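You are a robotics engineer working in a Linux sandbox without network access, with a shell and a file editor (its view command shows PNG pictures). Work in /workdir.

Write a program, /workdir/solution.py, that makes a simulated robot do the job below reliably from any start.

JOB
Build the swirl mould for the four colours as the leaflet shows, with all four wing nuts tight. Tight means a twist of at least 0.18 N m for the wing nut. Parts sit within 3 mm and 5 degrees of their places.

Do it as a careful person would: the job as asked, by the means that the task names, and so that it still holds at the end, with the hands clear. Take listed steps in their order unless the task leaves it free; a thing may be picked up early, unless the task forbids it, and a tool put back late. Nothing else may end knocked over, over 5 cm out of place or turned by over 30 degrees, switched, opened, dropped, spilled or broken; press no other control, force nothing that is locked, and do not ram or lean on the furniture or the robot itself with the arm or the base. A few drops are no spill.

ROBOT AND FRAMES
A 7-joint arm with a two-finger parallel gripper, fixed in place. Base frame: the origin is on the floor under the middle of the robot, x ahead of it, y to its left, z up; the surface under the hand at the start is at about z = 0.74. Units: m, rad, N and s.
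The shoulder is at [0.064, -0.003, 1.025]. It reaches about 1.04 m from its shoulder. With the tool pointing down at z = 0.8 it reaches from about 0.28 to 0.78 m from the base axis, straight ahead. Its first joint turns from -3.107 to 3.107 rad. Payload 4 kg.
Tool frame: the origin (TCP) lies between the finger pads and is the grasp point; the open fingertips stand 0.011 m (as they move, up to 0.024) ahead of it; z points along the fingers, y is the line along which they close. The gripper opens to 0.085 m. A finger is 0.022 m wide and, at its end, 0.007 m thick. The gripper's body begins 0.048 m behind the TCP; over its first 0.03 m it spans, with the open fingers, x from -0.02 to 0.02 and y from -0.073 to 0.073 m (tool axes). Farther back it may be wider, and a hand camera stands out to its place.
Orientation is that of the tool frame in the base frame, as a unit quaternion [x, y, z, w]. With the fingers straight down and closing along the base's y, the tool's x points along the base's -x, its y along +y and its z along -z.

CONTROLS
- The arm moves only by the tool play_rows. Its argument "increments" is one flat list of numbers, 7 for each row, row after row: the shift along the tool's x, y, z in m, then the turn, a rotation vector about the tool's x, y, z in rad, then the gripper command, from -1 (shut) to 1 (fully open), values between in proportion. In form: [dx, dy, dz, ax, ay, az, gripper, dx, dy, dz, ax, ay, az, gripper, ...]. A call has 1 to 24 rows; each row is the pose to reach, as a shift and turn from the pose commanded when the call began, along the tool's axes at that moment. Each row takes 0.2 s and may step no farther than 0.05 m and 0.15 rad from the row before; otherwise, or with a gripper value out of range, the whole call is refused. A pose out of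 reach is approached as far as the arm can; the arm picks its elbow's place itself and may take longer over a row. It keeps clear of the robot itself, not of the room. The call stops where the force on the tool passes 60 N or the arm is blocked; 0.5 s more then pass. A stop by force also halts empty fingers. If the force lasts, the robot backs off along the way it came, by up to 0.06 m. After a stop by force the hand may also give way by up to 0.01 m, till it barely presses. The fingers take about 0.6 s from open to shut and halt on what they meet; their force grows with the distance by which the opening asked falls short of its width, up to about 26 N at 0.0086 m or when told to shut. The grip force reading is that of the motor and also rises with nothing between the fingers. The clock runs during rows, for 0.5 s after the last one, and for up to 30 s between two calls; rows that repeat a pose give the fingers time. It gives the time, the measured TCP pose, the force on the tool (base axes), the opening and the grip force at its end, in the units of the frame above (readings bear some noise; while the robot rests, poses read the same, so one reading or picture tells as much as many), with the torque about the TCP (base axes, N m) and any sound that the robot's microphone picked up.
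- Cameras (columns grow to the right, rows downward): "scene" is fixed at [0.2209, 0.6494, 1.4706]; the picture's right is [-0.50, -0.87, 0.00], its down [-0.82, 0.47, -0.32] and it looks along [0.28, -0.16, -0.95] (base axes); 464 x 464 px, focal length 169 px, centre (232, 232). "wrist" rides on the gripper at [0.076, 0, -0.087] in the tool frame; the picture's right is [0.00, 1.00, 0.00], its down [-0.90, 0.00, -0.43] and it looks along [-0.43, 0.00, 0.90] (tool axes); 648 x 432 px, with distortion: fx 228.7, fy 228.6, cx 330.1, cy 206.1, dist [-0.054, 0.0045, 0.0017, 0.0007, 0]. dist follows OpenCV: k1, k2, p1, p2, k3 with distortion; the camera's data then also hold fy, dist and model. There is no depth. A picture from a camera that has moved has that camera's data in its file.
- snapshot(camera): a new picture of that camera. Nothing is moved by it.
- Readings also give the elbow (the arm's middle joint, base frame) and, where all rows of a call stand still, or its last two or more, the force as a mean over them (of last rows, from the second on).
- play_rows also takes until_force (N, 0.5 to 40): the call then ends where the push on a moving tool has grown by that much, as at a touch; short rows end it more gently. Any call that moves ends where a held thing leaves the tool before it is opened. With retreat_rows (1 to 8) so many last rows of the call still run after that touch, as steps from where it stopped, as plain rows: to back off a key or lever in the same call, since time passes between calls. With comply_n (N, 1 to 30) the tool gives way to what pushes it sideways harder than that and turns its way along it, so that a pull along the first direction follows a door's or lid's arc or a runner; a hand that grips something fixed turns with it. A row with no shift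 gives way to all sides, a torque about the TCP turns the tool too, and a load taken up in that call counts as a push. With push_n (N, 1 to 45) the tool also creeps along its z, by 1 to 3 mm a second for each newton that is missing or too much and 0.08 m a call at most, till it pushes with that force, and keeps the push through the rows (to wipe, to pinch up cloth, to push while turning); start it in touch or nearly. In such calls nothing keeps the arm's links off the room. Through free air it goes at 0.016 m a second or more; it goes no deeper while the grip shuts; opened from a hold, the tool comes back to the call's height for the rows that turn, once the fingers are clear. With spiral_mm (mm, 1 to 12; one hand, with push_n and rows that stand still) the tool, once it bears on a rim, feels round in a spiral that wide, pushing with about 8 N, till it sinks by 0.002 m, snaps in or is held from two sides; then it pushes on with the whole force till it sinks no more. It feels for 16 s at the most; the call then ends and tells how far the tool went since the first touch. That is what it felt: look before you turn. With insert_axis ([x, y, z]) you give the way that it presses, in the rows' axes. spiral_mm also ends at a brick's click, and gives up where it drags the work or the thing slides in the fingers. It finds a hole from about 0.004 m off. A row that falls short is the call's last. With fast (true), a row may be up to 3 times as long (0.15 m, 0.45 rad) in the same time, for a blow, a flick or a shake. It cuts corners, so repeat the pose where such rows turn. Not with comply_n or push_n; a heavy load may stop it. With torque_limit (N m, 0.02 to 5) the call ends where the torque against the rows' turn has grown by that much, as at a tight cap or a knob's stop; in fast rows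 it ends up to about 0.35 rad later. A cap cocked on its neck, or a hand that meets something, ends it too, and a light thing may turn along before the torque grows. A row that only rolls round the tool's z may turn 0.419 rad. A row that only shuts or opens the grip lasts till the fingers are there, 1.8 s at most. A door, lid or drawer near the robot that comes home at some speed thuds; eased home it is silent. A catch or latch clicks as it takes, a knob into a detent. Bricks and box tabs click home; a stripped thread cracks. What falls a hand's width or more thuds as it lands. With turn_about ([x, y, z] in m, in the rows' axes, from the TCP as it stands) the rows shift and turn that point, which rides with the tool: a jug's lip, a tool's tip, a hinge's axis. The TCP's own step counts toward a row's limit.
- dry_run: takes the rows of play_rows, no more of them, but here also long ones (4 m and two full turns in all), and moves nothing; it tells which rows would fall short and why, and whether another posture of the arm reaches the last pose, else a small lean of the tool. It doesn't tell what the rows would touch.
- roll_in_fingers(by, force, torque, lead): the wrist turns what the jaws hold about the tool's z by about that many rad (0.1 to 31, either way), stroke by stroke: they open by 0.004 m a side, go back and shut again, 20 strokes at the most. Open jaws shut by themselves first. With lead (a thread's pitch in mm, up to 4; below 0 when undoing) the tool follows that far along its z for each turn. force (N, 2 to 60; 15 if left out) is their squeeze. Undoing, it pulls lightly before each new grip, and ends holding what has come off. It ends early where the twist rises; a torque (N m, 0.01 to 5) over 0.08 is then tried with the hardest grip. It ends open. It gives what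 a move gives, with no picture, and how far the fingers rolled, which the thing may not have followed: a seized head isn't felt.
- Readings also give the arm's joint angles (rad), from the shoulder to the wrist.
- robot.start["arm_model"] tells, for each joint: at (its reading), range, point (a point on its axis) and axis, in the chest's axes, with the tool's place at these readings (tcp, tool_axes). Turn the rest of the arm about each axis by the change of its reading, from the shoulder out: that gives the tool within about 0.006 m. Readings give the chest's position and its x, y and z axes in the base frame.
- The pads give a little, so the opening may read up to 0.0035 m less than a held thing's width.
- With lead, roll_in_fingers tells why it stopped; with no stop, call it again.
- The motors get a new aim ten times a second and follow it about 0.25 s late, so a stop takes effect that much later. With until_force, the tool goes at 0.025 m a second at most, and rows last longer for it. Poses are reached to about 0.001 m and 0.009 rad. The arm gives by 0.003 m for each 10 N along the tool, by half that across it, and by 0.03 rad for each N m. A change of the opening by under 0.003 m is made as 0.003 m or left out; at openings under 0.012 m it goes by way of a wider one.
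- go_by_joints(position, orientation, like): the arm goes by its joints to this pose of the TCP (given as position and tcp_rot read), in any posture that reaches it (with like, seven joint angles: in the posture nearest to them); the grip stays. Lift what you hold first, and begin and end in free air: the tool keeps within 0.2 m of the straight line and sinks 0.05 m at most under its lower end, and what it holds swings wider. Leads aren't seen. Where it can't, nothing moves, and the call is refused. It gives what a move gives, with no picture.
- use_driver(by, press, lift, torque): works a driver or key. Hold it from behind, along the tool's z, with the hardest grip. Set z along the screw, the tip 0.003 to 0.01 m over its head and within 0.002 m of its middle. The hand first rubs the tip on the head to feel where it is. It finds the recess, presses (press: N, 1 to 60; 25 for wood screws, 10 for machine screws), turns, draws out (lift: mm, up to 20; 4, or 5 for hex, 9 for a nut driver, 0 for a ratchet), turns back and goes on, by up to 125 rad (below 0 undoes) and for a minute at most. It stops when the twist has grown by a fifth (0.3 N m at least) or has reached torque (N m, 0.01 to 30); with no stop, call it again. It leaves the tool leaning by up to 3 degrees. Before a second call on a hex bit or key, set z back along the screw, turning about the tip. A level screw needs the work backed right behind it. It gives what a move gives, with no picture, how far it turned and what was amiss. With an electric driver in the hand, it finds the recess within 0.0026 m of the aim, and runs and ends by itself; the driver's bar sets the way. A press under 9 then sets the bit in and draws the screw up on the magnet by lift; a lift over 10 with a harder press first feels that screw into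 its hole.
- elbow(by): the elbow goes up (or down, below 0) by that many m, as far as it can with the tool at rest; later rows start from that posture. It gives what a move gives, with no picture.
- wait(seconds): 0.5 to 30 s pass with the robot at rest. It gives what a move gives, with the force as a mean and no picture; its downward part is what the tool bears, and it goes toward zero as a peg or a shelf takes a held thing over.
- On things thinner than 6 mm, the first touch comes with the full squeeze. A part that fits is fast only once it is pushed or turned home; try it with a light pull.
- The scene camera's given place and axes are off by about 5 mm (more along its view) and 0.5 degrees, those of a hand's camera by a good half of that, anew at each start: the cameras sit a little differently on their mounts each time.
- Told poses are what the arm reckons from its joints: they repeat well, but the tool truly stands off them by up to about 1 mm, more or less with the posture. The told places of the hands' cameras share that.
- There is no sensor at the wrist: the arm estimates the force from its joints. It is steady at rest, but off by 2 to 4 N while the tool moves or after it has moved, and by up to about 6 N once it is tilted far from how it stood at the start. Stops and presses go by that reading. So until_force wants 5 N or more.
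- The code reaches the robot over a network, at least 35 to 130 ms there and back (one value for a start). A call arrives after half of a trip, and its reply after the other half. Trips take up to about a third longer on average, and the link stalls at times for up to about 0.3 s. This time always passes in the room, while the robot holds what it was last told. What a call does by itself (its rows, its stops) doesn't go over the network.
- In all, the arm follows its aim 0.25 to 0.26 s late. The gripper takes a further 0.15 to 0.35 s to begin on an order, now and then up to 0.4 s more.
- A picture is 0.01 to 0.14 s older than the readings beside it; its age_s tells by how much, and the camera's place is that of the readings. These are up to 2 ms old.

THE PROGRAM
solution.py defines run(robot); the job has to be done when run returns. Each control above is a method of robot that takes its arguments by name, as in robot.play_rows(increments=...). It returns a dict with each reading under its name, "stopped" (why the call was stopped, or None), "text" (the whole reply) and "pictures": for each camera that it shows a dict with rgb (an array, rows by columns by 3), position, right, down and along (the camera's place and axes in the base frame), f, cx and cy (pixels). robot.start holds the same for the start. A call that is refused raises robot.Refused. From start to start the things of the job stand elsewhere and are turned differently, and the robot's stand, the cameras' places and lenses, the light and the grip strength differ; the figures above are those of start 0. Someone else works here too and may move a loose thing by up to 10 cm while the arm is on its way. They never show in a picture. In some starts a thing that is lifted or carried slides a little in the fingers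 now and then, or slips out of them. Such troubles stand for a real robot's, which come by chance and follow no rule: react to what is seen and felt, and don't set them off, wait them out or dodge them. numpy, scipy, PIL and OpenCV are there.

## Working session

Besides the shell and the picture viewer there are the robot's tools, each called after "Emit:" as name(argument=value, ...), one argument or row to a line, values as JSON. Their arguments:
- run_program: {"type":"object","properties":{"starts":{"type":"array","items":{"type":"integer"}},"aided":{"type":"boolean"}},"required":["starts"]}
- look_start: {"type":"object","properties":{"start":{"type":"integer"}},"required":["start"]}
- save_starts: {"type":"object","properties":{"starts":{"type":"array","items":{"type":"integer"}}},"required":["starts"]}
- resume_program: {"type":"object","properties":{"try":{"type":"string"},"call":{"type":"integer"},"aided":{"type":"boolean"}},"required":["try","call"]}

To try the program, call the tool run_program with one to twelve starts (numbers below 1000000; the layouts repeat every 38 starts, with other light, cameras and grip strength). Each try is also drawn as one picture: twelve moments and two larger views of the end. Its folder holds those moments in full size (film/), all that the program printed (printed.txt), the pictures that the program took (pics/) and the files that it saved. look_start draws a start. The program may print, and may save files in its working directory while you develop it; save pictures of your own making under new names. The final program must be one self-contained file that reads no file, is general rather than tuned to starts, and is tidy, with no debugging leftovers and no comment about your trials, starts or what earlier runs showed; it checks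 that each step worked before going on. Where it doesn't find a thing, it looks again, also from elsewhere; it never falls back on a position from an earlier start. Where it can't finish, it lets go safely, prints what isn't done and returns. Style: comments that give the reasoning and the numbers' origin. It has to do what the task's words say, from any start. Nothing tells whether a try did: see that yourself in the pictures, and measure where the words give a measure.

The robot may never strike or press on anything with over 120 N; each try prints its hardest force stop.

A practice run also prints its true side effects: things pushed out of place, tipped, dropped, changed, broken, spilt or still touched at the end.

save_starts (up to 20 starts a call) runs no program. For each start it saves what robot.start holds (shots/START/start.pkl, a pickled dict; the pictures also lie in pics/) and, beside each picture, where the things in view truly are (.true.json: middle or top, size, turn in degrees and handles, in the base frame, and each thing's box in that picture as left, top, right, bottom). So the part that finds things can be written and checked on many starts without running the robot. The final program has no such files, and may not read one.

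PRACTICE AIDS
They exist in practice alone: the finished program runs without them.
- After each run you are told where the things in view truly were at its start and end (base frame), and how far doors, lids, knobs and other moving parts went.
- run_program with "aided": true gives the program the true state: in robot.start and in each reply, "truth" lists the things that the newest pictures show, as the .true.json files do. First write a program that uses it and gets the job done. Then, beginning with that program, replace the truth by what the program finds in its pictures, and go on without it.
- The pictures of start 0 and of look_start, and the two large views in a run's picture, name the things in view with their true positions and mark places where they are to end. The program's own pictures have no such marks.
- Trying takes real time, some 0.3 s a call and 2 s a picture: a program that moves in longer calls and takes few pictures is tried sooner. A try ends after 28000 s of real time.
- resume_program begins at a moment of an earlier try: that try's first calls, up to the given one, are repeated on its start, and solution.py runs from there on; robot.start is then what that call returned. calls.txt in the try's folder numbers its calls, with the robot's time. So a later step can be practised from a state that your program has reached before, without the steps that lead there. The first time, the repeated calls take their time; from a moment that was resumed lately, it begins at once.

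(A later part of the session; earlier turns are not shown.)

View /tmp/b.png

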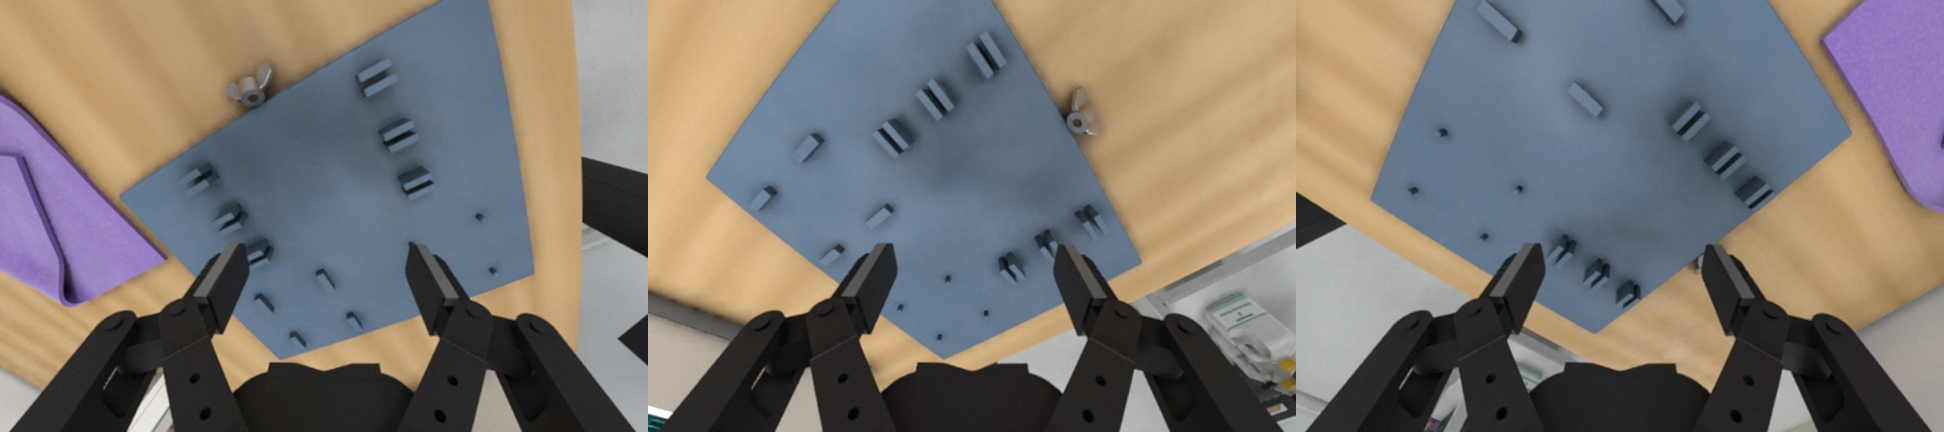

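```bash
cd /workdir; cat /tmp/147.txt | tail -30; ls src; wc -l src/*.py; cat dev/clean.py
```

```text
[0.562 0.332 0.739]
[-2.3    5.744 -2.333] [ 0.252 -0.281 -0.053]
(np.float64(0.8501547987616099), 1615)
00_head.py
10_geometry.py
20_arm.py
30_shapes.py
40_vision.py
45_find.py
50_plan.py
60_mould.py
65_stock.py
70_hands.py
80_builder.py
90_run.py
    19 src/00_head.py
    85 src/10_geometry.py
   138 src/20_arm.py
   264 src/30_shapes.py
   187 src/40_vision.py
   354 src/45_find.py
   462 src/50_plan.py
   142 src/60_mould.py
   136 src/65_stock.py
   405 src/70_hands.py
   252 src/80_builder.py
    22 src/90_run.py
  2466 total
from data import *
import glob,json
class Clean:
    """pictures of a run of the clean program"""
    def __init__(s,name):
        s.dir=f'/workdir/runs/{name}/pics/'
        s.ns=sorted(int(f.split('/')[-1].split('_')[0]) for f in glob.glob(s.dir+'*_wrist.png'))
        d=s.data(0); P=camera_place(d)
        s.M=None
    def data(s,n,cam='wrist'):
        f=s.dir+f'{n:03d}_{cam}'; d=json.load(open(f+'.json')); d['rgb']=cv2.imread(f+'.png')[:,:,::-1]; return d
    def pic(s,n,opening=0.085,mount=None):
        d=s.data(n); p=Picture(d,camera_place(d)@inv(s.M),opening,s.M if mount is None else mount); p.k=n; return p
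def opened(name):
    r=Clean(name); st=pickle.load(open(f"/workdir/shots/{name.split('start')[1]}/start.pkl",'rb'))
    r.M=inv(tcp_of(st))@camera_place(st['pictures']['wrist']); r.start=st; return r
```

```bash
cd /workdir; sed -n 1,700p solution.py
```

```text
"""Builds the swirl mould as its leaflet shows."""

import copy
import functools
import itertools
import math
from collections import Counter, namedtuple

import cv2
import numpy as np
from scipy import ndimage
from scipy.optimize import linear_sum_assignment
from scipy.spatial.transform import Rotation


class Trouble(Exception):
    """A step did not go as planned. The builder then looks again and plans anew."""


# ---------------------------------------------------------------------------
# Geometry. A pose is a 4 x 4 matrix; lengths are in m and angles in rad.
# ---------------------------------------------------------------------------

MM = 0.001
DEG = np.pi / 180
UP = np.array([0.0, 0.0, 1.0])
inv = np.linalg.inv


def pose(position=(0, 0, 0), turn=(0, 0, 0)):
    """Pose from a position and a rotation vector."""
    T = np.eye(4)
    T[:3, :3] = cv2.Rodrigues(np.asarray(turn, float))[0]
    T[:3, 3] = position
    return T


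def shift(x=0.0, y=0.0, z=0.0):
    return pose((x, y, z))


def turn_x(angle):
    return pose(turn=(angle, 0, 0))


def turn_y(angle):
    return pose(turn=(0, angle, 0))


def turn_z(angle):
    return pose(turn=(0, 0, angle))


def carry(T, points):
    """Points taken from the frame T into the frame that T is given in."""
    return np.asarray(points) @ T[:3, :3].T + T[:3, 3]


def rotvec(T):
    return Rotation.from_matrix(T[:3, :3]).as_rotvec()


def moved(T, offset):
    """T shifted by an offset given in the outer frame."""
    return pose(offset) @ T


def at_height(T, z):
    return moved(T, (0, 0, z - T[2, 3]))


def between(A, B, share):
    """Pose that lies this share of the way from A to B."""
    step = inv(A) @ B
    return A @ pose(share * step[:3, 3], share * rotvec(step))


def gap(A, B):
    """Distance and angle between two poses."""
    step = inv(A) @ B
    return np.linalg.norm(step[:3, 3]), np.linalg.norm(rotvec(step))


def within(A, B, far, angle):
    return bool(np.all(np.less(gap(A, B), (far, angle))))


def heading(vector):
    return np.arctan2(vector[1], vector[0])


def wrap(angle):
    return (angle + np.pi) % (2 * np.pi) - np.pi


def unit(vectors):
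    return vectors / np.maximum(np.linalg.norm(vectors, axis=-1, keepdims=True), 1e-12)


def spaced(low, high, step):
    """Evenly spaced values from low to high, no farther apart than step."""
    return np.linspace(low, high, max(2, int(np.ceil((high - low) / step)) + 1))


# ---------------------------------------------------------------------------
# The arm: what it can reach, and the calls that move it.
# ---------------------------------------------------------------------------

# From the arm model: where the first two axes cross, then the lengths up to the TCP.
SHOULDER = np.array([0.06, 0.0, 1.025])
UPPER_ARM, FOREARM, HAND = 0.4208, 0.3143, 0.3095
# The joints' ranges, drawn in so that plans keep off the stops and off a straight elbow or wrist.
# The first joint ends early on the left, where the robot's own mast stands.
JOINT_LOW = np.array([-2.9, -1.0, -2.9, 0.38, -2.6, 0.2, -2.95])
JOINT_HIGH = np.array([1.7, 2.1, 2.9, 2.45, 2.6, 1.98, 2.95])
LEFTMOST = JOINT_HIGH[0] - 0.1
SLACK = 0.06  # on its way the arm may go this much nearer to the stops
WIDEST = 0.085
MOST_ROWS = 24
ROW_SHIFT, ROW_TURN = 0.045, 0.14  # a little under what one row may step
AIM_SHIFT, AIM_TURN = 0.6 * MM, 0.35 * DEG  # the arm rounds its aim by up to this much


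def solve(T, slack=0.0):
    """Joint angles for a tool pose, with the elbow straight up. Only the elbow is kept to its range."""
    x, y, z = (T[:3, 3] - HAND * T[:3, 2] - SHOULDER).tolist()
    bend = (x * x + y * y + z * z - UPPER_ARM**2 - FOREARM**2) / (2 * UPPER_ARM * FOREARM)
    swing, elbow = math.atan2(y, x), min(max(math.acos(max(min(bend, 1), -1)), JOINT_LOW[3] - slack), JOINT_HIGH[3] + slack)
    pitch = math.atan2(math.hypot(x, y), z) - math.atan2(FOREARM * math.sin(elbow), UPPER_ARM + FOREARM * math.cos(elbow))
    a, b, c, d = math.cos(swing), math.sin(swing), math.cos(pitch + elbow), math.sin(pitch + elbow)
    rest = np.array([[a * c, b * c, -d], [-b, a, 0], [a * d, b * d, c]]) @ T[:3, :3]
    return np.array([swing, pitch, 0.0, elbow, math.atan2(-rest[1, 2], rest[0, 2]),
                     math.atan2(math.hypot(*rest[:2, 2]), rest[2, 2]), math.atan2(rest[2, 1], rest[2, 0])])


def joints(T, slack=0.0):
    """Joint angles that reach the tool pose, or None."""
    angles = solve(T, slack)
    return angles if ((JOINT_LOW - slack < angles) & (angles < JOINT_HIGH + slack)).all() else None


def tool_at(angles):
    swing, pitch, _, elbow, twist, bend, roll = angles
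    return (pose(SHOULDER, swing * UP) @ turn_y(pitch) @ shift(z=UPPER_ARM) @ turn_y(elbow) @ shift(z=FOREARM)
            @ turn_z(-twist) @ turn_y(bend) @ turn_z(np.pi - roll) @ shift(z=HAND))


def to_polar(T):
    """A tool pose as azimuth, radius, height, roll and two tilts, all about the first joint's axis.

    The roll is close to the last joint's angle: 0 with the camera on the far side.
    """
    out = T[:3, 3] - SHOULDER
    local = turn_z(-heading(out)) @ T
    tilt = unit(np.cross(-UP, local[:3, 2])) * np.arccos(np.clip(-local[2, 2], -1, 1))
    roll = heading((pose(turn=-tilt) @ local)[:3, 0])
    return np.array([heading(out), np.hypot(*out[:2]), T[2, 3], roll, *tilt[:2]])


def from_polar(azimuth, radius, height, roll, tilt_x=0.0, tilt_y=0.0):
    return (shift(*SHOULDER[:2]) @ turn_z(azimuth) @ pose((radius, 0, height), (tilt_x, tilt_y, 0))
            @ turn_z(roll) @ turn_x(np.pi))


def arc(A, B, bulge=0.0):
    """Poses from A to B with all joints turning evenly, so that none meets its stop. A bulge is added halfway."""
    a, b = joints(A, SLACK), joints(B, SLACK)
    shares = spaced(0, 1, 0.1 / max((np.abs(b - a) + np.pi * np.abs(bulge)).max(), 0.1))
    return [tool_at(a + share * (b - a) + np.sin(np.pi * share) * bulge) for share in shares]


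def rows_along(chain, step=ROW_SHIFT):
    """Rows through a chain of poses. They start and end gently, and peak at 1.3 times the mean speed."""
    times = np.cumsum([0] + [max(far / step, angle / ROW_TURN, 1e-6) for far, angle in map(gap, chain, chain[1:])])
    even = np.linspace(0, 1, int(1.3 * times[-1]) + 2)[1:]
    places = np.interp(times[-1] * (even - 0.3 * np.sin(2 * np.pi * even) / (2 * np.pi)), times, range(len(chain)))
    legs = np.minimum(places.astype(int), len(chain) - 2)
    return [between(chain[leg], chain[leg + 1], place - leg) for leg, place in zip(legs, places)]


def stop_on(path, T):
    """Where the command stands after a stop at the measured pose T: on the path, and as far along it as T."""
    legs = [(between(A, B, share), B[:3, 3] - A[:3, 3]) for A, B in zip(path, path[1:])
            for share in spaced(0, 1, 0.25 * MM / max(gap(A, B)[0], 0.05 * gap(A, B)[1], MM))]
    P, way = min(legs, key=lambda leg: np.linalg.norm(leg[0][:3, 3] - T[:3, 3]) + 0.05 * np.abs(leg[0] - T)[:3, :3].max())
    return moved(P, unit(way) * (unit(way) @ (T[:3, 3] - P[:3, 3])))


class Arm:
    """Keeps track of the measured pose and of the commanded one, from which all rows count."""

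    def __init__(self, robot):
        self.robot = robot
        self.jaws = WIDEST
        self.read(robot.start)
        self.aim = self.tcp

    def read(self, reply):
        self.reply = reply
        self.tcp = pose(reply["position"], Rotation.from_quat(reply["tcp_rot"]).as_rotvec())
        self.opening = reply["opening"]
        self.force = np.array(reply["force"])

    def call(self, control, **arguments):
        """Runs a control that leaves the arm at a pose of its own choosing."""
        try:
            self.read(control(**arguments))
        except self.robot.Refused as refusal:
            raise Trouble(f"the robot refused a move ({refusal})") from refusal
        self.aim = self.tcp
        return self.reply["stopped"]

    def play(self, poses, jaws=None, **options):
        """Goes through the poses. Returns why the arm stopped early, or None."""
        if jaws is not None:
            self.jaws = float(np.clip(jaws, 0, WIDEST))
        for first in range(0, len(poses), MOST_ROWS):
            batch = poses[first:first + MOST_ROWS]
            steps = [inv(self.aim) @ T for T in batch]
            rows = [[*step[:3, 3], *rotvec(step), 2 * self.jaws / WIDEST - 1] for step in steps]
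            start = self.aim
            stopped = self.call(self.robot.play_rows, increments=np.ravel(rows).tolist(), **options)
            if stopped:
                self.aim = stop_on([start, *batch], self.tcp)
                return stopped
            self.aim = batch[-1]
        return None

    def sync(self):
        """In free air the command lies within the rounding of the measured pose; this draws the record to it."""
        offset = np.clip(self.aim[:3, 3] - self.tcp[:3, 3], -AIM_SHIFT, AIM_SHIFT)
        turn = np.clip(rotvec(inv(self.tcp) @ self.aim), -AIM_TURN, AIM_TURN)
        self.aim = moved(self.tcp @ pose(turn=turn), offset)

    def go(self, target, jaws=None, step=ROW_SHIFT, **options):
        return self.play(rows_along([self.aim, target], step), jaws, **options)

    def set_jaws(self, jaws):
        """The fingers start up to 0.75 s late and take 0.6 s, hence the repeated rows."""
        return self.play([self.aim] * 5, jaws)


# ---------------------------------------------------------------------------
# Shapes. Sizes are written in mm, as measured on the parts in close pictures.
# A set of boxes is an array k x 5 x 3: three axes, the centre and the half sizes.
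# ---------------------------------------------------------------------------

TABLE, TABLE_HALF = 0.74, np.array([0.398, 0.667])
NO_BOXES = np.zeros((0, 5, 3))


def box(x, y, z):
    """One box from its spans along the three axes, in mm."""
    low, high = np.sort([x, y, z]).T * MM
    return np.vstack([np.eye(3), (low + high) / 2, (high - low) / 2])[None]


def placed(boxes, T):
    out = boxes.copy()
    out[:, :4] = boxes[:, :4] @ T[:3, :3].T
    out[:, 3] += T[:3, 3]
    return out


def corners(boxes):
    signs = np.array(list(itertools.product((-1, 1), repeat=3)))
    return (boxes[:, None, 3] + (signs * boxes[:, None, 4]) @ boxes[:, :3]).reshape(-1, 3)


def clearance(A, B, most=0.03):
    """Least gap between two sets of boxes by separating axes, counted up to most. Below 0 they overlap."""
    offset = B[None, :, 3] - A[:, None, 3]
    radii = np.linalg.norm(A[:, 4], axis=1)
    outside = np.abs(np.einsum("abk,bik->abi", offset, B[:, :3])) - B[None, :, 4]
    i, j = np.nonzero(outside.max(2) - radii[:, None] < most)
    if not len(i):
        return most
    a, b = A[i], B[j]
    across = np.cross(a[:, :3, None], b[:, None, :3]).reshape(-1, 9, 3)
    across = np.where(np.linalg.norm(across, axis=2, keepdims=True) > 1e-3, unit(across), a[:, :1])
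    axes = np.concatenate([a[:, :3], b[:, :3], across], axis=1)
    spans = sum((np.abs(axes @ c[:, :3].transpose(0, 2, 1)) * c[:, None, 4]).sum(2) for c in (a, b))
    return min(most, (np.abs((axes * offset[i, j, None]).sum(2)) - spans).max(1).min())


def apart(points, boxes):
    """About how far each point lies from the nearest box. Below 0 it is inside."""
    gaps = ((np.abs((points - centre) @ np.array(axes).T) - half).max(1) for *axes, centre, half in boxes)
    return functools.reduce(np.minimum, gaps, np.ones(len(points)))


def hidden(points, eye, boxes):
    """Which points have a box between them and the eye."""
    if not len(points) or not len(boxes):
        return np.zeros(len(points), bool)
    start = np.einsum("kij,kj->ki", boxes[:, :3], eye - boxes[:, 3])[..., None].astype(np.float32)
    way = (boxes[:, :3] @ (points - eye).T).astype(np.float32) + 1e-9
    half = (boxes[:, 4, :, None] - 0.2 * MM).astype(np.float32)
    one, other = (-half - start) / way, (half - start) / way
    enter, leave = np.minimum(one, other).max(1), np.maximum(one, other).min(1)
    return ((enter < leave) & (enter < 1) & (leave > 0)).any(0)


class Shape:
    """A rigid thing: boxes that enclose it, and samples of its edges and faces to find it by.

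    Its origin lies under its middle as it stands in the mould, with x along its length.
    """

    def __init__(self, name, tint, step):
        self.name, self.tint, self.step = name, tint, step
        self.boxes = NO_BOXES
        self.cores = NO_BOXES  # boxes that hide its own edges: those of a rod lie inside it
        self.edges = np.zeros((0, 4, 3))  # point, tangent, and the normals of the two faces that meet there
        self.radii = np.zeros(0)  # not 0 for a rod's outline, which lies that far to the side of the point
        self.faces = np.zeros((0, 2, 3))  # point and normal
        self.grooves = None  # a shape made of the edges of its notches alone

    def add_edges(self, points, tangent, one, other, radius=0.0):
        rows = np.stack(np.broadcast_arrays(np.asarray(points) * MM, tangent, one, other), axis=1)
        self.edges = np.vstack([self.edges, rows])
        self.radii = np.append(self.radii, np.full(len(rows), radius * MM))

    def add_line(self, start, end, one, other, radius=0.0):
        count = max(1, round(np.linalg.norm(end - start) / self.step))
        self.add_edges(start + np.outer((np.arange(count) + 0.5) / count, end - start), unit(end - start),
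                       one, other, radius)

    def block(self, x, y, z, seen=True):
        """A box. Where it is to be seen, its faces are sampled for their colour."""
        new = box(x, y, z)
        self.boxes, self.cores = np.vstack([self.boxes, new]), np.vstack([self.cores, new])
        if seen:
            centre, half = new[0, 3:]
            counts = np.ceil(half / MM / self.step).astype(int)
            ticks = [h * ((2 * np.arange(n) + 1) / n - 1) for h, n in zip(half, counts)]
            for axis, side in itertools.product(range(3), (-1, 1)):
                grid = itertools.product(*ticks[:axis], [side * half[axis]], *ticks[axis + 1:])
                self.faces = np.vstack([self.faces, [(centre + p, side * np.eye(3)[axis]) for p in grid]])
        return self

    def prism(self, outline, span, on_edge=False):
        """Edges of an outline, given anticlockwise in (x, y) and drawn along z; on_edge: in (x, z), along y."""
        frame = np.array([[1, 0, 0], [0, 0, 1], [0, -1, 0]]) if on_edge else np.eye(3)
        flat = np.array(outline, float) @ frame[:2]
        sides = unit(np.roll(flat, -1, 0) - flat)
        normals = np.cross(sides, frame[2])
        low, high = np.outer(span, frame[2])
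        for i, (start, end) in enumerate(zip(flat, np.roll(flat, -1, 0))):
            self.add_line(start + low, end + low, normals[i], -frame[2])
            self.add_line(start + high, end + high, normals[i], frame[2])
            if sides[i - 1] @ normals[i] > 0.8:  # a sharp outer corner
                self.add_line(start + low, start + high, normals[i - 1], normals[i])
        return self

    def ring(self, x, y, z, diameter, facing, hole=True):
< truncated lines 357-421 >
...VIDER = Shape("divider", "teal", 5).block((-107.6, 107.6), (-1.5, 1.5), (0, 69.6)).block((TAB_X - 19, TAB_X + 19), (-1.5, 1.5), (69.6, 96))
TAB = [(TAB_X + x, z) for x, z in [(19, 69.6), (19, 92), (15, 96.2), (-15, 96.2), (-19, 92), (-19, 69.6)]]
DIVIDER.prism([(-107.6, 0), (107.6, 0), (107.6, 69.6), *TAB, (-107.6, 69.6)], (-1.5, 1.5), on_edge=True)

COMB = Shape("comb", "black", 4).slab(126, 22, (17, 28)).bore(-ROW_Y, 0, (17, 28), 11.6).bore(ROW_Y, 0, (17, 28), 11.6)
for tooth in np.array([-1.5, -0.5, 0.5, 1.5]) * PITCH:
    COMB.block((tooth - 8.25, tooth + 8.25), (-11, 11), (0, 17))
    COMB.prism([(tooth + x, z) for x, z in [(-8.25, 17), (-8.25, 4), (-5, 0), (5, 0), (8.25, 4), (8.25, 17)]],
               (-11, 11), on_edge=True)

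BAR = Shape("bar", "steel", 4).slab(126, 30, (0, 8)).bore(-ROW_Y, 0, (0, 8), 8).bore(ROW_Y, 0, (0, 8), 8)

WING = [(7, 3.5), (11, 5), (17.3, 13), (17.3, 17.5), (14.5, 20.8), (9.5, 19), (6.3, 11)]
NUT = Shape("nut", "steel", 2).rod(0, 0, (0, 10.3), 14.6).bore(0, 0, (0, 10.3), 6)
NUT.ring(0, 0, 0, 14.6, -1, hole=False).ring(0, 0, 10.3, 14.6, 1, hole=False)
for side, wing in ((1, WING), (-1, mirrored(WING))):
    NUT.block((8 * side, 17.3 * side), (-1.5, 1.5), (10, 20)).prism(wing, (-1.5, 1.5), on_edge=True)

# The parts come on two boards, whose holders stand in the fingers' way.
WALL_BOARD, DIVIDER_BOARD = (Shape(name, "slate", 10).slab(250, 300, (0, BOARD_TOP)) for name in ("wall board", "divider board"))
for y in (-115, -55):
    WALL_BOARD.rod(95, y, (BOARD_TOP, 34), 19, seen=False).ring(95, y, 34, 11, 1)
for y in (-75, 75):
    WALL_BOARD.holder(35, y, 19, 60, 18)
SLOTS_X, SLOT_TOP = (27, 65, 103), 26
CHEEKS = Shape("holders", "slate", 2)  # the divider board's holders in detail: each is two cheeks with a slot between
for x, y in itertools.product(SLOTS_X, (-70, 70)):
    DIVIDER_BOARD.holder(x, y, 14, 20, SLOT_TOP)
    CHEEKS.holder(x - 4.5, y, 4.7, 19.6, SLOT_TOP - 0.4).holder(x + 4.5, y, 4.7, 19.6, SLOT_TOP - 0.4)
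for x in (-95, -30):
    DIVIDER_BOARD.block((x - 10, x + 10), (30, 110), (BOARD_TOP, 16), seen=False)
    for y in (-110, -50):
        DIVIDER_BOARD.block((x - 2, x + 2), (y - 2, y + 2), (BOARD_TOP, 18), seen=False)

# The leaflet's sheet, drawn flat with its lower edge on the x axis. Only its foot stands out against the table.
LEAFLET = Shape("leaflet", "paper", 10).block((-210, 210), (0, 100), (-4, 0)).block((-210, 210), (100, 320), (-4, 0), seen=False)
for start, end, out in (((-210, 0), (210, 0), (0, -1)), ((210, 0), (210, 100), (1, 0)), ((-210, 0), (-210, 100), (-1, 0))):
    LEAFLET.add_line(np.r_[start, 0.0], np.r_[end, 0.0], np.r_[out, 0.0], UP)


def fingertip(opening):
    """How far the tips stand ahead of the TCP: 11 mm when open, then more as the 57.5 mm links swing in."""
    return 0.011 + np.sqrt(0.0575**2 - (opening / 2 - 0.0057) ** 2) - 0.0441


def fingers(opening):
    """Boxes of both fingers in the tool frame: pad's end, pad's back, knuckle, inner links and the slanted outer link."""
    inner, tip = opening / 2 / MM, fingertip(opening) / MM
    knuckle = np.array([0, inner + 26, tip - 51])
    crank = np.array([0, 57 + 5 * opening / WIDEST, -64 - 23 * opening / WIDEST])
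    link = knuckle - crank
    finger = np.vstack([box((-11, 11), (inner, inner + 7.5), (tip - 10, tip)),
                        box((-11, 11), (inner, inner + 14), (tip - 37, tip - 10)),
                        box((-20, 20), (inner, inner + 32), (tip - 57, tip - 37)),
                        box((-20, 20), (0, inner + 26), (-70, -48)), box((-20, 20), (0, 66), (-98, crank[2])),
                        placed(box((-14, 14), (-7, 7), (0, np.linalg.norm(link))),
                               pose(crank * MM, (np.arctan2(-link[1], link[2]), 0, 0)))])
    return np.vstack([finger, placed(finger, turn_z(np.pi))])


def pads(opening):
    """The two pads as the hand camera sees them: 22 x 37.5 x 6.5, with rounded corners at the tip."""
    inner, tip = opening / 2 / MM, fingertip(opening) / MM
    shape = Shape("pads", "black", 2)
    for span in ((inner, inner + 6.5), (-inner - 6.5, -inner)):
        shape.prism([(-11, tip - 37.5), (11, tip - 37.5), (11, tip - 2), (9, tip), (-9, tip), (-11, tip - 2)], span, True)
        shape.block((-10, 10), span, (tip - 37.5, tip - 1), seen=False)
    return shape


# Behind the fingers: the gripper's body with its plug, the wrist with its own camera housing, the hand camera.
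BODY = np.vstack([box((-38, 38), (-43, 43), (-150, -68)), box((-56, -28), (-30, 30), (-125, -80)),
                  box((-46, 46), (-46, 46), (-360, -150)), box((38, 85), (-65, 65), (-185, -140))])
CAMERA = box((30, 105), (-35, 35), (-122, -78))


@functools.cache
def hand(opening):
    return np.vstack([fingers(opening), BODY, CAMERA])


@functools.cache
def hand_corners(opening):
    return corners(hand(opening))


# ---------------------------------------------------------------------------
# Seeing: pictures from the hand camera, and the fit of a shape's edges to them.
# ---------------------------------------------------------------------------


def sample(image, pixels, how=cv2.INTER_LINEAR):
    """Values of an image at a two-dimensional array of (column, row) pairs."""
    return cv2.remap(image, pixels.astype(np.float32), None, how, borderMode=cv2.BORDER_REPLICATE)


class Picture:
    def __init__(self, data, tool, opening, mount):
        self.rgb = np.asarray(data["rgb"], np.float32)
        self.focal = np.array([data["f"], data.get("fy", data["f"])])
        self.centre = np.array([data["cx"], data["cy"]]) - 0.5  # told from the first pixel's corner
        self.distortion = data.get("dist", np.zeros(5))
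        self.tool, self.opening = tool, opening
        self.hand = placed(np.vstack([fingers(opening), BODY]), self.tool)
        self.set_mount(mount)

    def set_mount(self, mount):
        self.place = self.tool @ mount
        self.eye = self.place[:3, 3]

    def project(self, points):
        """Pixels of points in the base frame. Points behind or far beside the camera land off the picture."""
        local = (points - self.eye) @ self.place[:3, :3]
        x, y = np.moveaxis(np.clip(local[..., :2] / np.maximum(local[..., 2:], 1e-3), -2.2, 2.2), -1, 0)
        k1, k2, p1, p2 = self.distortion[:4]
        square = x * x + y * y
        radial = 1 + square * (k1 + k2 * square)
        bent = np.stack([x * radial + 2 * p1 * x * y + p2 * (square + 2 * x * x),
                         y * radial + 2 * p2 * x * y + p1 * (square + 2 * y * y)], axis=-1)
        return bent * self.focal + self.centre

    def inside(self, pixels, margin=3):
        rows, columns = self.rgb.shape[:2]
        return np.all((pixels > margin) & (pixels < (columns - 1 - margin, rows - 1 - margin)), axis=-1)


def camera_place(data):
    axes = np.c_[data["right"], data["down"], data["along"]]
    return pose(data["position"], Rotation.from_matrix(axes).as_rotvec())


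def seen_edges(shape, T, picture, others):
    """Points and tangents, in the shape's frame, of the edges that the picture should show."""
    points, tangents, one, other = shape.edges.transpose(1, 0, 2)
    sight = unit(carry(inv(T), picture.eye) - points)
    sideways = np.cross(tangents, sight)
    points = points + shape.radii[:, None] * unit(sideways)
    # A face seen at under 3 degrees, or an edge seen end on, gives no line of its own.
    keep = (np.maximum((one * sight).sum(1), (other * sight).sum(1)) > 0.05) | (shape.radii != 0)
    keep &= (np.linalg.norm(sideways, axis=1) > 0.2) & picture.inside(picture.project(carry(T, points)))
    boxes = np.vstack([placed(shape.cores, T), others, NO_BOXES if shape.name == "pads" else picture.hand])
    lifted = points + 1.5 * MM * sight
    keep[keep] = ~hidden(carry(T, lifted[keep]), picture.eye, boxes)
    return points[keep], tangents[keep]


PROFILE_STEP = 0.25  # px


class Trace:
    """One picture's contrast across a shape's edges, and how each edge moves as the shape does."""

    def __init__(self, picture, points, tangents, frame, reach):
        self.pixels = picture.project(points)
        along = unit(picture.project(points + 0.1 * MM * tangents) - self.pixels)
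        self.across = along[:, ::-1] * (1, -1)
        moves = picture.project(points + 0.1 * MM * np.eye(3)[:, None]) - self.pixels
        self.pull = (moves * self.across).sum(2).T / (0.1 * MM)
        self.points = points
        self.rates = self.rates_in(frame)
        self.offsets = np.arange(-reach, reach + 1e-6, PROFILE_STEP)
        taps = np.arange(-reach - 0.5, reach + 0.5 + 1e-6, PROFILE_STEP)
        line = self.pixels[:, None] + taps[:, None] * self.across[:, None]
        profile = sum(sample(picture.rgb, line + k * along[:, None], cv2.INTER_CUBIC) for k in (-1, 0, 1)) / 3
        change = np.linalg.norm(profile[:, 4:] - profile[:, :-4], axis=2)
        # Contrast is taken against the brightness, so that dark parts count too.
        self.contrast = change / (profile[:, 2:-2].mean(2) + 40)
        self.change = change

    def rates_in(self, frame):
        """Pixels that each edge moves for a shift along, or a turn about, the axes of a frame."""
        axes = frame[:3, :3]
        return np.hstack([self.pull @ axes, np.cross(self.points - frame[:3, 3], self.pull) @ axes])

    def peaks(self):
        """Offset of the edge nearest to each sample, in px, and its contrast."""
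        rows = np.arange(len(self.change))
        last = len(self.offsets) - 2
        at = np.argmax(self.change * np.exp(-0.5 * (self.offsets / self.offsets[-1]) ** 2), axis=1).clip(1, last)
        for _ in range(3):
            at = (at + np.argmax(self.change[rows[:, None], at[:, None] + (-1, 0, 1)], axis=1) - 1).clip(1, last)
        before, top, after = self.change[rows[:, None], at[:, None] + (-1, 0, 1)].T
        fine = np.clip(0.5 * (before - after) / np.minimum(before - 2 * top + after, -1e-6), -1, 1)
        return self.offsets[at] + PROFILE_STEP * fine, self.contrast[rows, at] * (top >= np.maximum(before, after))


Fit = namedtuple("Fit", "pose support count")
FAINT = 0.09  # contrast of an edge that is just told from the grain


def settle(lines, change, spread):
    """One step of least squares. Faint edges and those far from the model count little."""
    rates = np.vstack([line.rates for line in lines]) * spread
    offsets, contrast = np.hstack([line.peaks() for line in lines])
    weighted = rates.T * contrast**2 / (contrast**2 + FAINT**2) / (1 + (offsets / (0.3 * lines[0].offsets[-1])) ** 2)
    return change + spread * np.linalg.solve(weighted @ rates + np.eye(len(spread)), weighted @ offsets - change / spread)


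def best_change(lines, spread):
    """The change, within the spread, that brings most contrast under the edges: a narrowing random search."""
    rates = np.vstack([line.rates for line in lines])
    contrast = np.vstack([line.contrast for line in lines])
    some = slice(None, None, len(rates) // 500 + 1)
    rates, merit = rates[some], (contrast / (contrast + 2 * FAINT))[some]
    merit[:, [0, -1]] = 0
    rows, middle = np.arange(len(rates)), merit.shape[1] // 2
    random = np.random.default_rng(0)
    best = np.zeros((1, len(spread)))
    for scale in (1.0, 0.4, 0.15):
        trials = np.vstack([best, random.normal(best[random.integers(len(best), size=1200)], scale)])
        at = np.rint((trials * spread) @ rates.T / PROFILE_STEP + middle).astype(int).clip(0, 2 * middle)
        best = trials[np.argsort(0.002 * (trials**2).sum(1) - merit[rows, at].mean(1))[:12]]
    return best[0] * spread


def fit(shape, T, pictures, others, spread, frame=None, search=6):
    """Lays the shape's edges on the pictures, starting from the pose T.

    spread holds how far T may be off: three shifts and three turns in the given frame, or else
    about the shape's middle. A search over that range, up to `search` px, picks the right lines; least squares
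    then settles on them. support is the share of the expected edges that were found in place.
    """
    spread = np.asarray(spread, float)
    if frame is None:
        frame = pose(carry(T, corners(shape.boxes).mean(0)))
    seen = [(picture, *seen_edges(shape, T, picture, others)) for picture in pictures]
    seen = [entry for entry in seen if len(entry[1]) >= 6]
    if not seen:
        return Fit(T, 0.0, 0)

    def posed(change):
        return frame @ pose(change[:3], change[3:]) @ inv(frame) @ T

    def traces(change, reach):
        now = posed(change)
        return [Trace(picture, carry(now, points), tangents @ now[:3, :3].T, frame, reach)
                for picture, points, tangents in seen]

    change = best_change(traces(np.zeros(6), search), spread) if search else np.zeros(6)
    for reach in (2.5, 1.75, 1.5):
        change = settle(traces(change, reach), change, spread)
    lines = traces(change, 1.5)
    offsets, contrast = np.hstack([line.peaks() for line in lines])
    return Fit(posed(settle(lines, change, spread)), np.mean((np.abs(offsets) < 0.8) & (contrast > FAINT)), len(offsets))


def calibrate(pictures, mount, base):
    """The camera's true place on the hand, from pictures taken with open jaws.

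    The finger pads fix where it sits. The base, which lies flat and stays put from one picture to
    the next, fixes how it is turned. The unknowns are six for the mount and six for the base.
    """
    shape = pads(np.mean([picture.opening for picture in pictures]))

    def traces(change, reach, with_base):
        lines = []
        for picture in pictures:
            picture.set_mount(mount @ pose(change[:3], change[3:6]))
            for target, T in [(shape, picture.tool), (BASE, base @ pose(change[6:9], change[9:]))][:1 + with_base]:
                points, tangents = seen_edges(target, T, picture, NO_BOXES)
                if len(points) > 20:
                    lines.append(Trace(picture, carry(T, points), tangents @ T[:3, :3].T, T, reach))
                    lines[-1].rates = np.hstack([-lines[-1].rates_in(picture.place), (target is BASE) * lines[-1].rates])
        return lines

    change = best_change(traces(np.zeros(12), 22, False), np.array([3 * MM] * 3 + [0] * 9))
    change += best_change(traces(change, 6, True), np.array([0.3 * MM] * 3 + [0.3 * DEG] * 3 + [3 * MM, 3 * MM, 0, 0, 0, 0.5 * DEG]))
    spread = np.array([4 * MM] * 3 + [0.4 * DEG] * 3 + [5 * MM, 5 * MM, 0.5 * MM, 0.03 * DEG, 0.03 * DEG, 1 * DEG])
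    for reach in (2.5, 2.5, 1.75, 1.5, 1.5):
        change = settle(traces(change, reach, True), change, spread)
    return mount @ pose(change[:3], change[3:6])


# ---------------------------------------------------------------------------
# Finding: colour tells roughly where a thing is, then its edges tell exactly.
# ---------------------------------------------------------------------------

# Colours count against the table's wood, which takes out the light and the camera's cast.
# Each is log(R/G) and log(G/B), how far the two may be off, and the range of log(G).
TINTS = {
```

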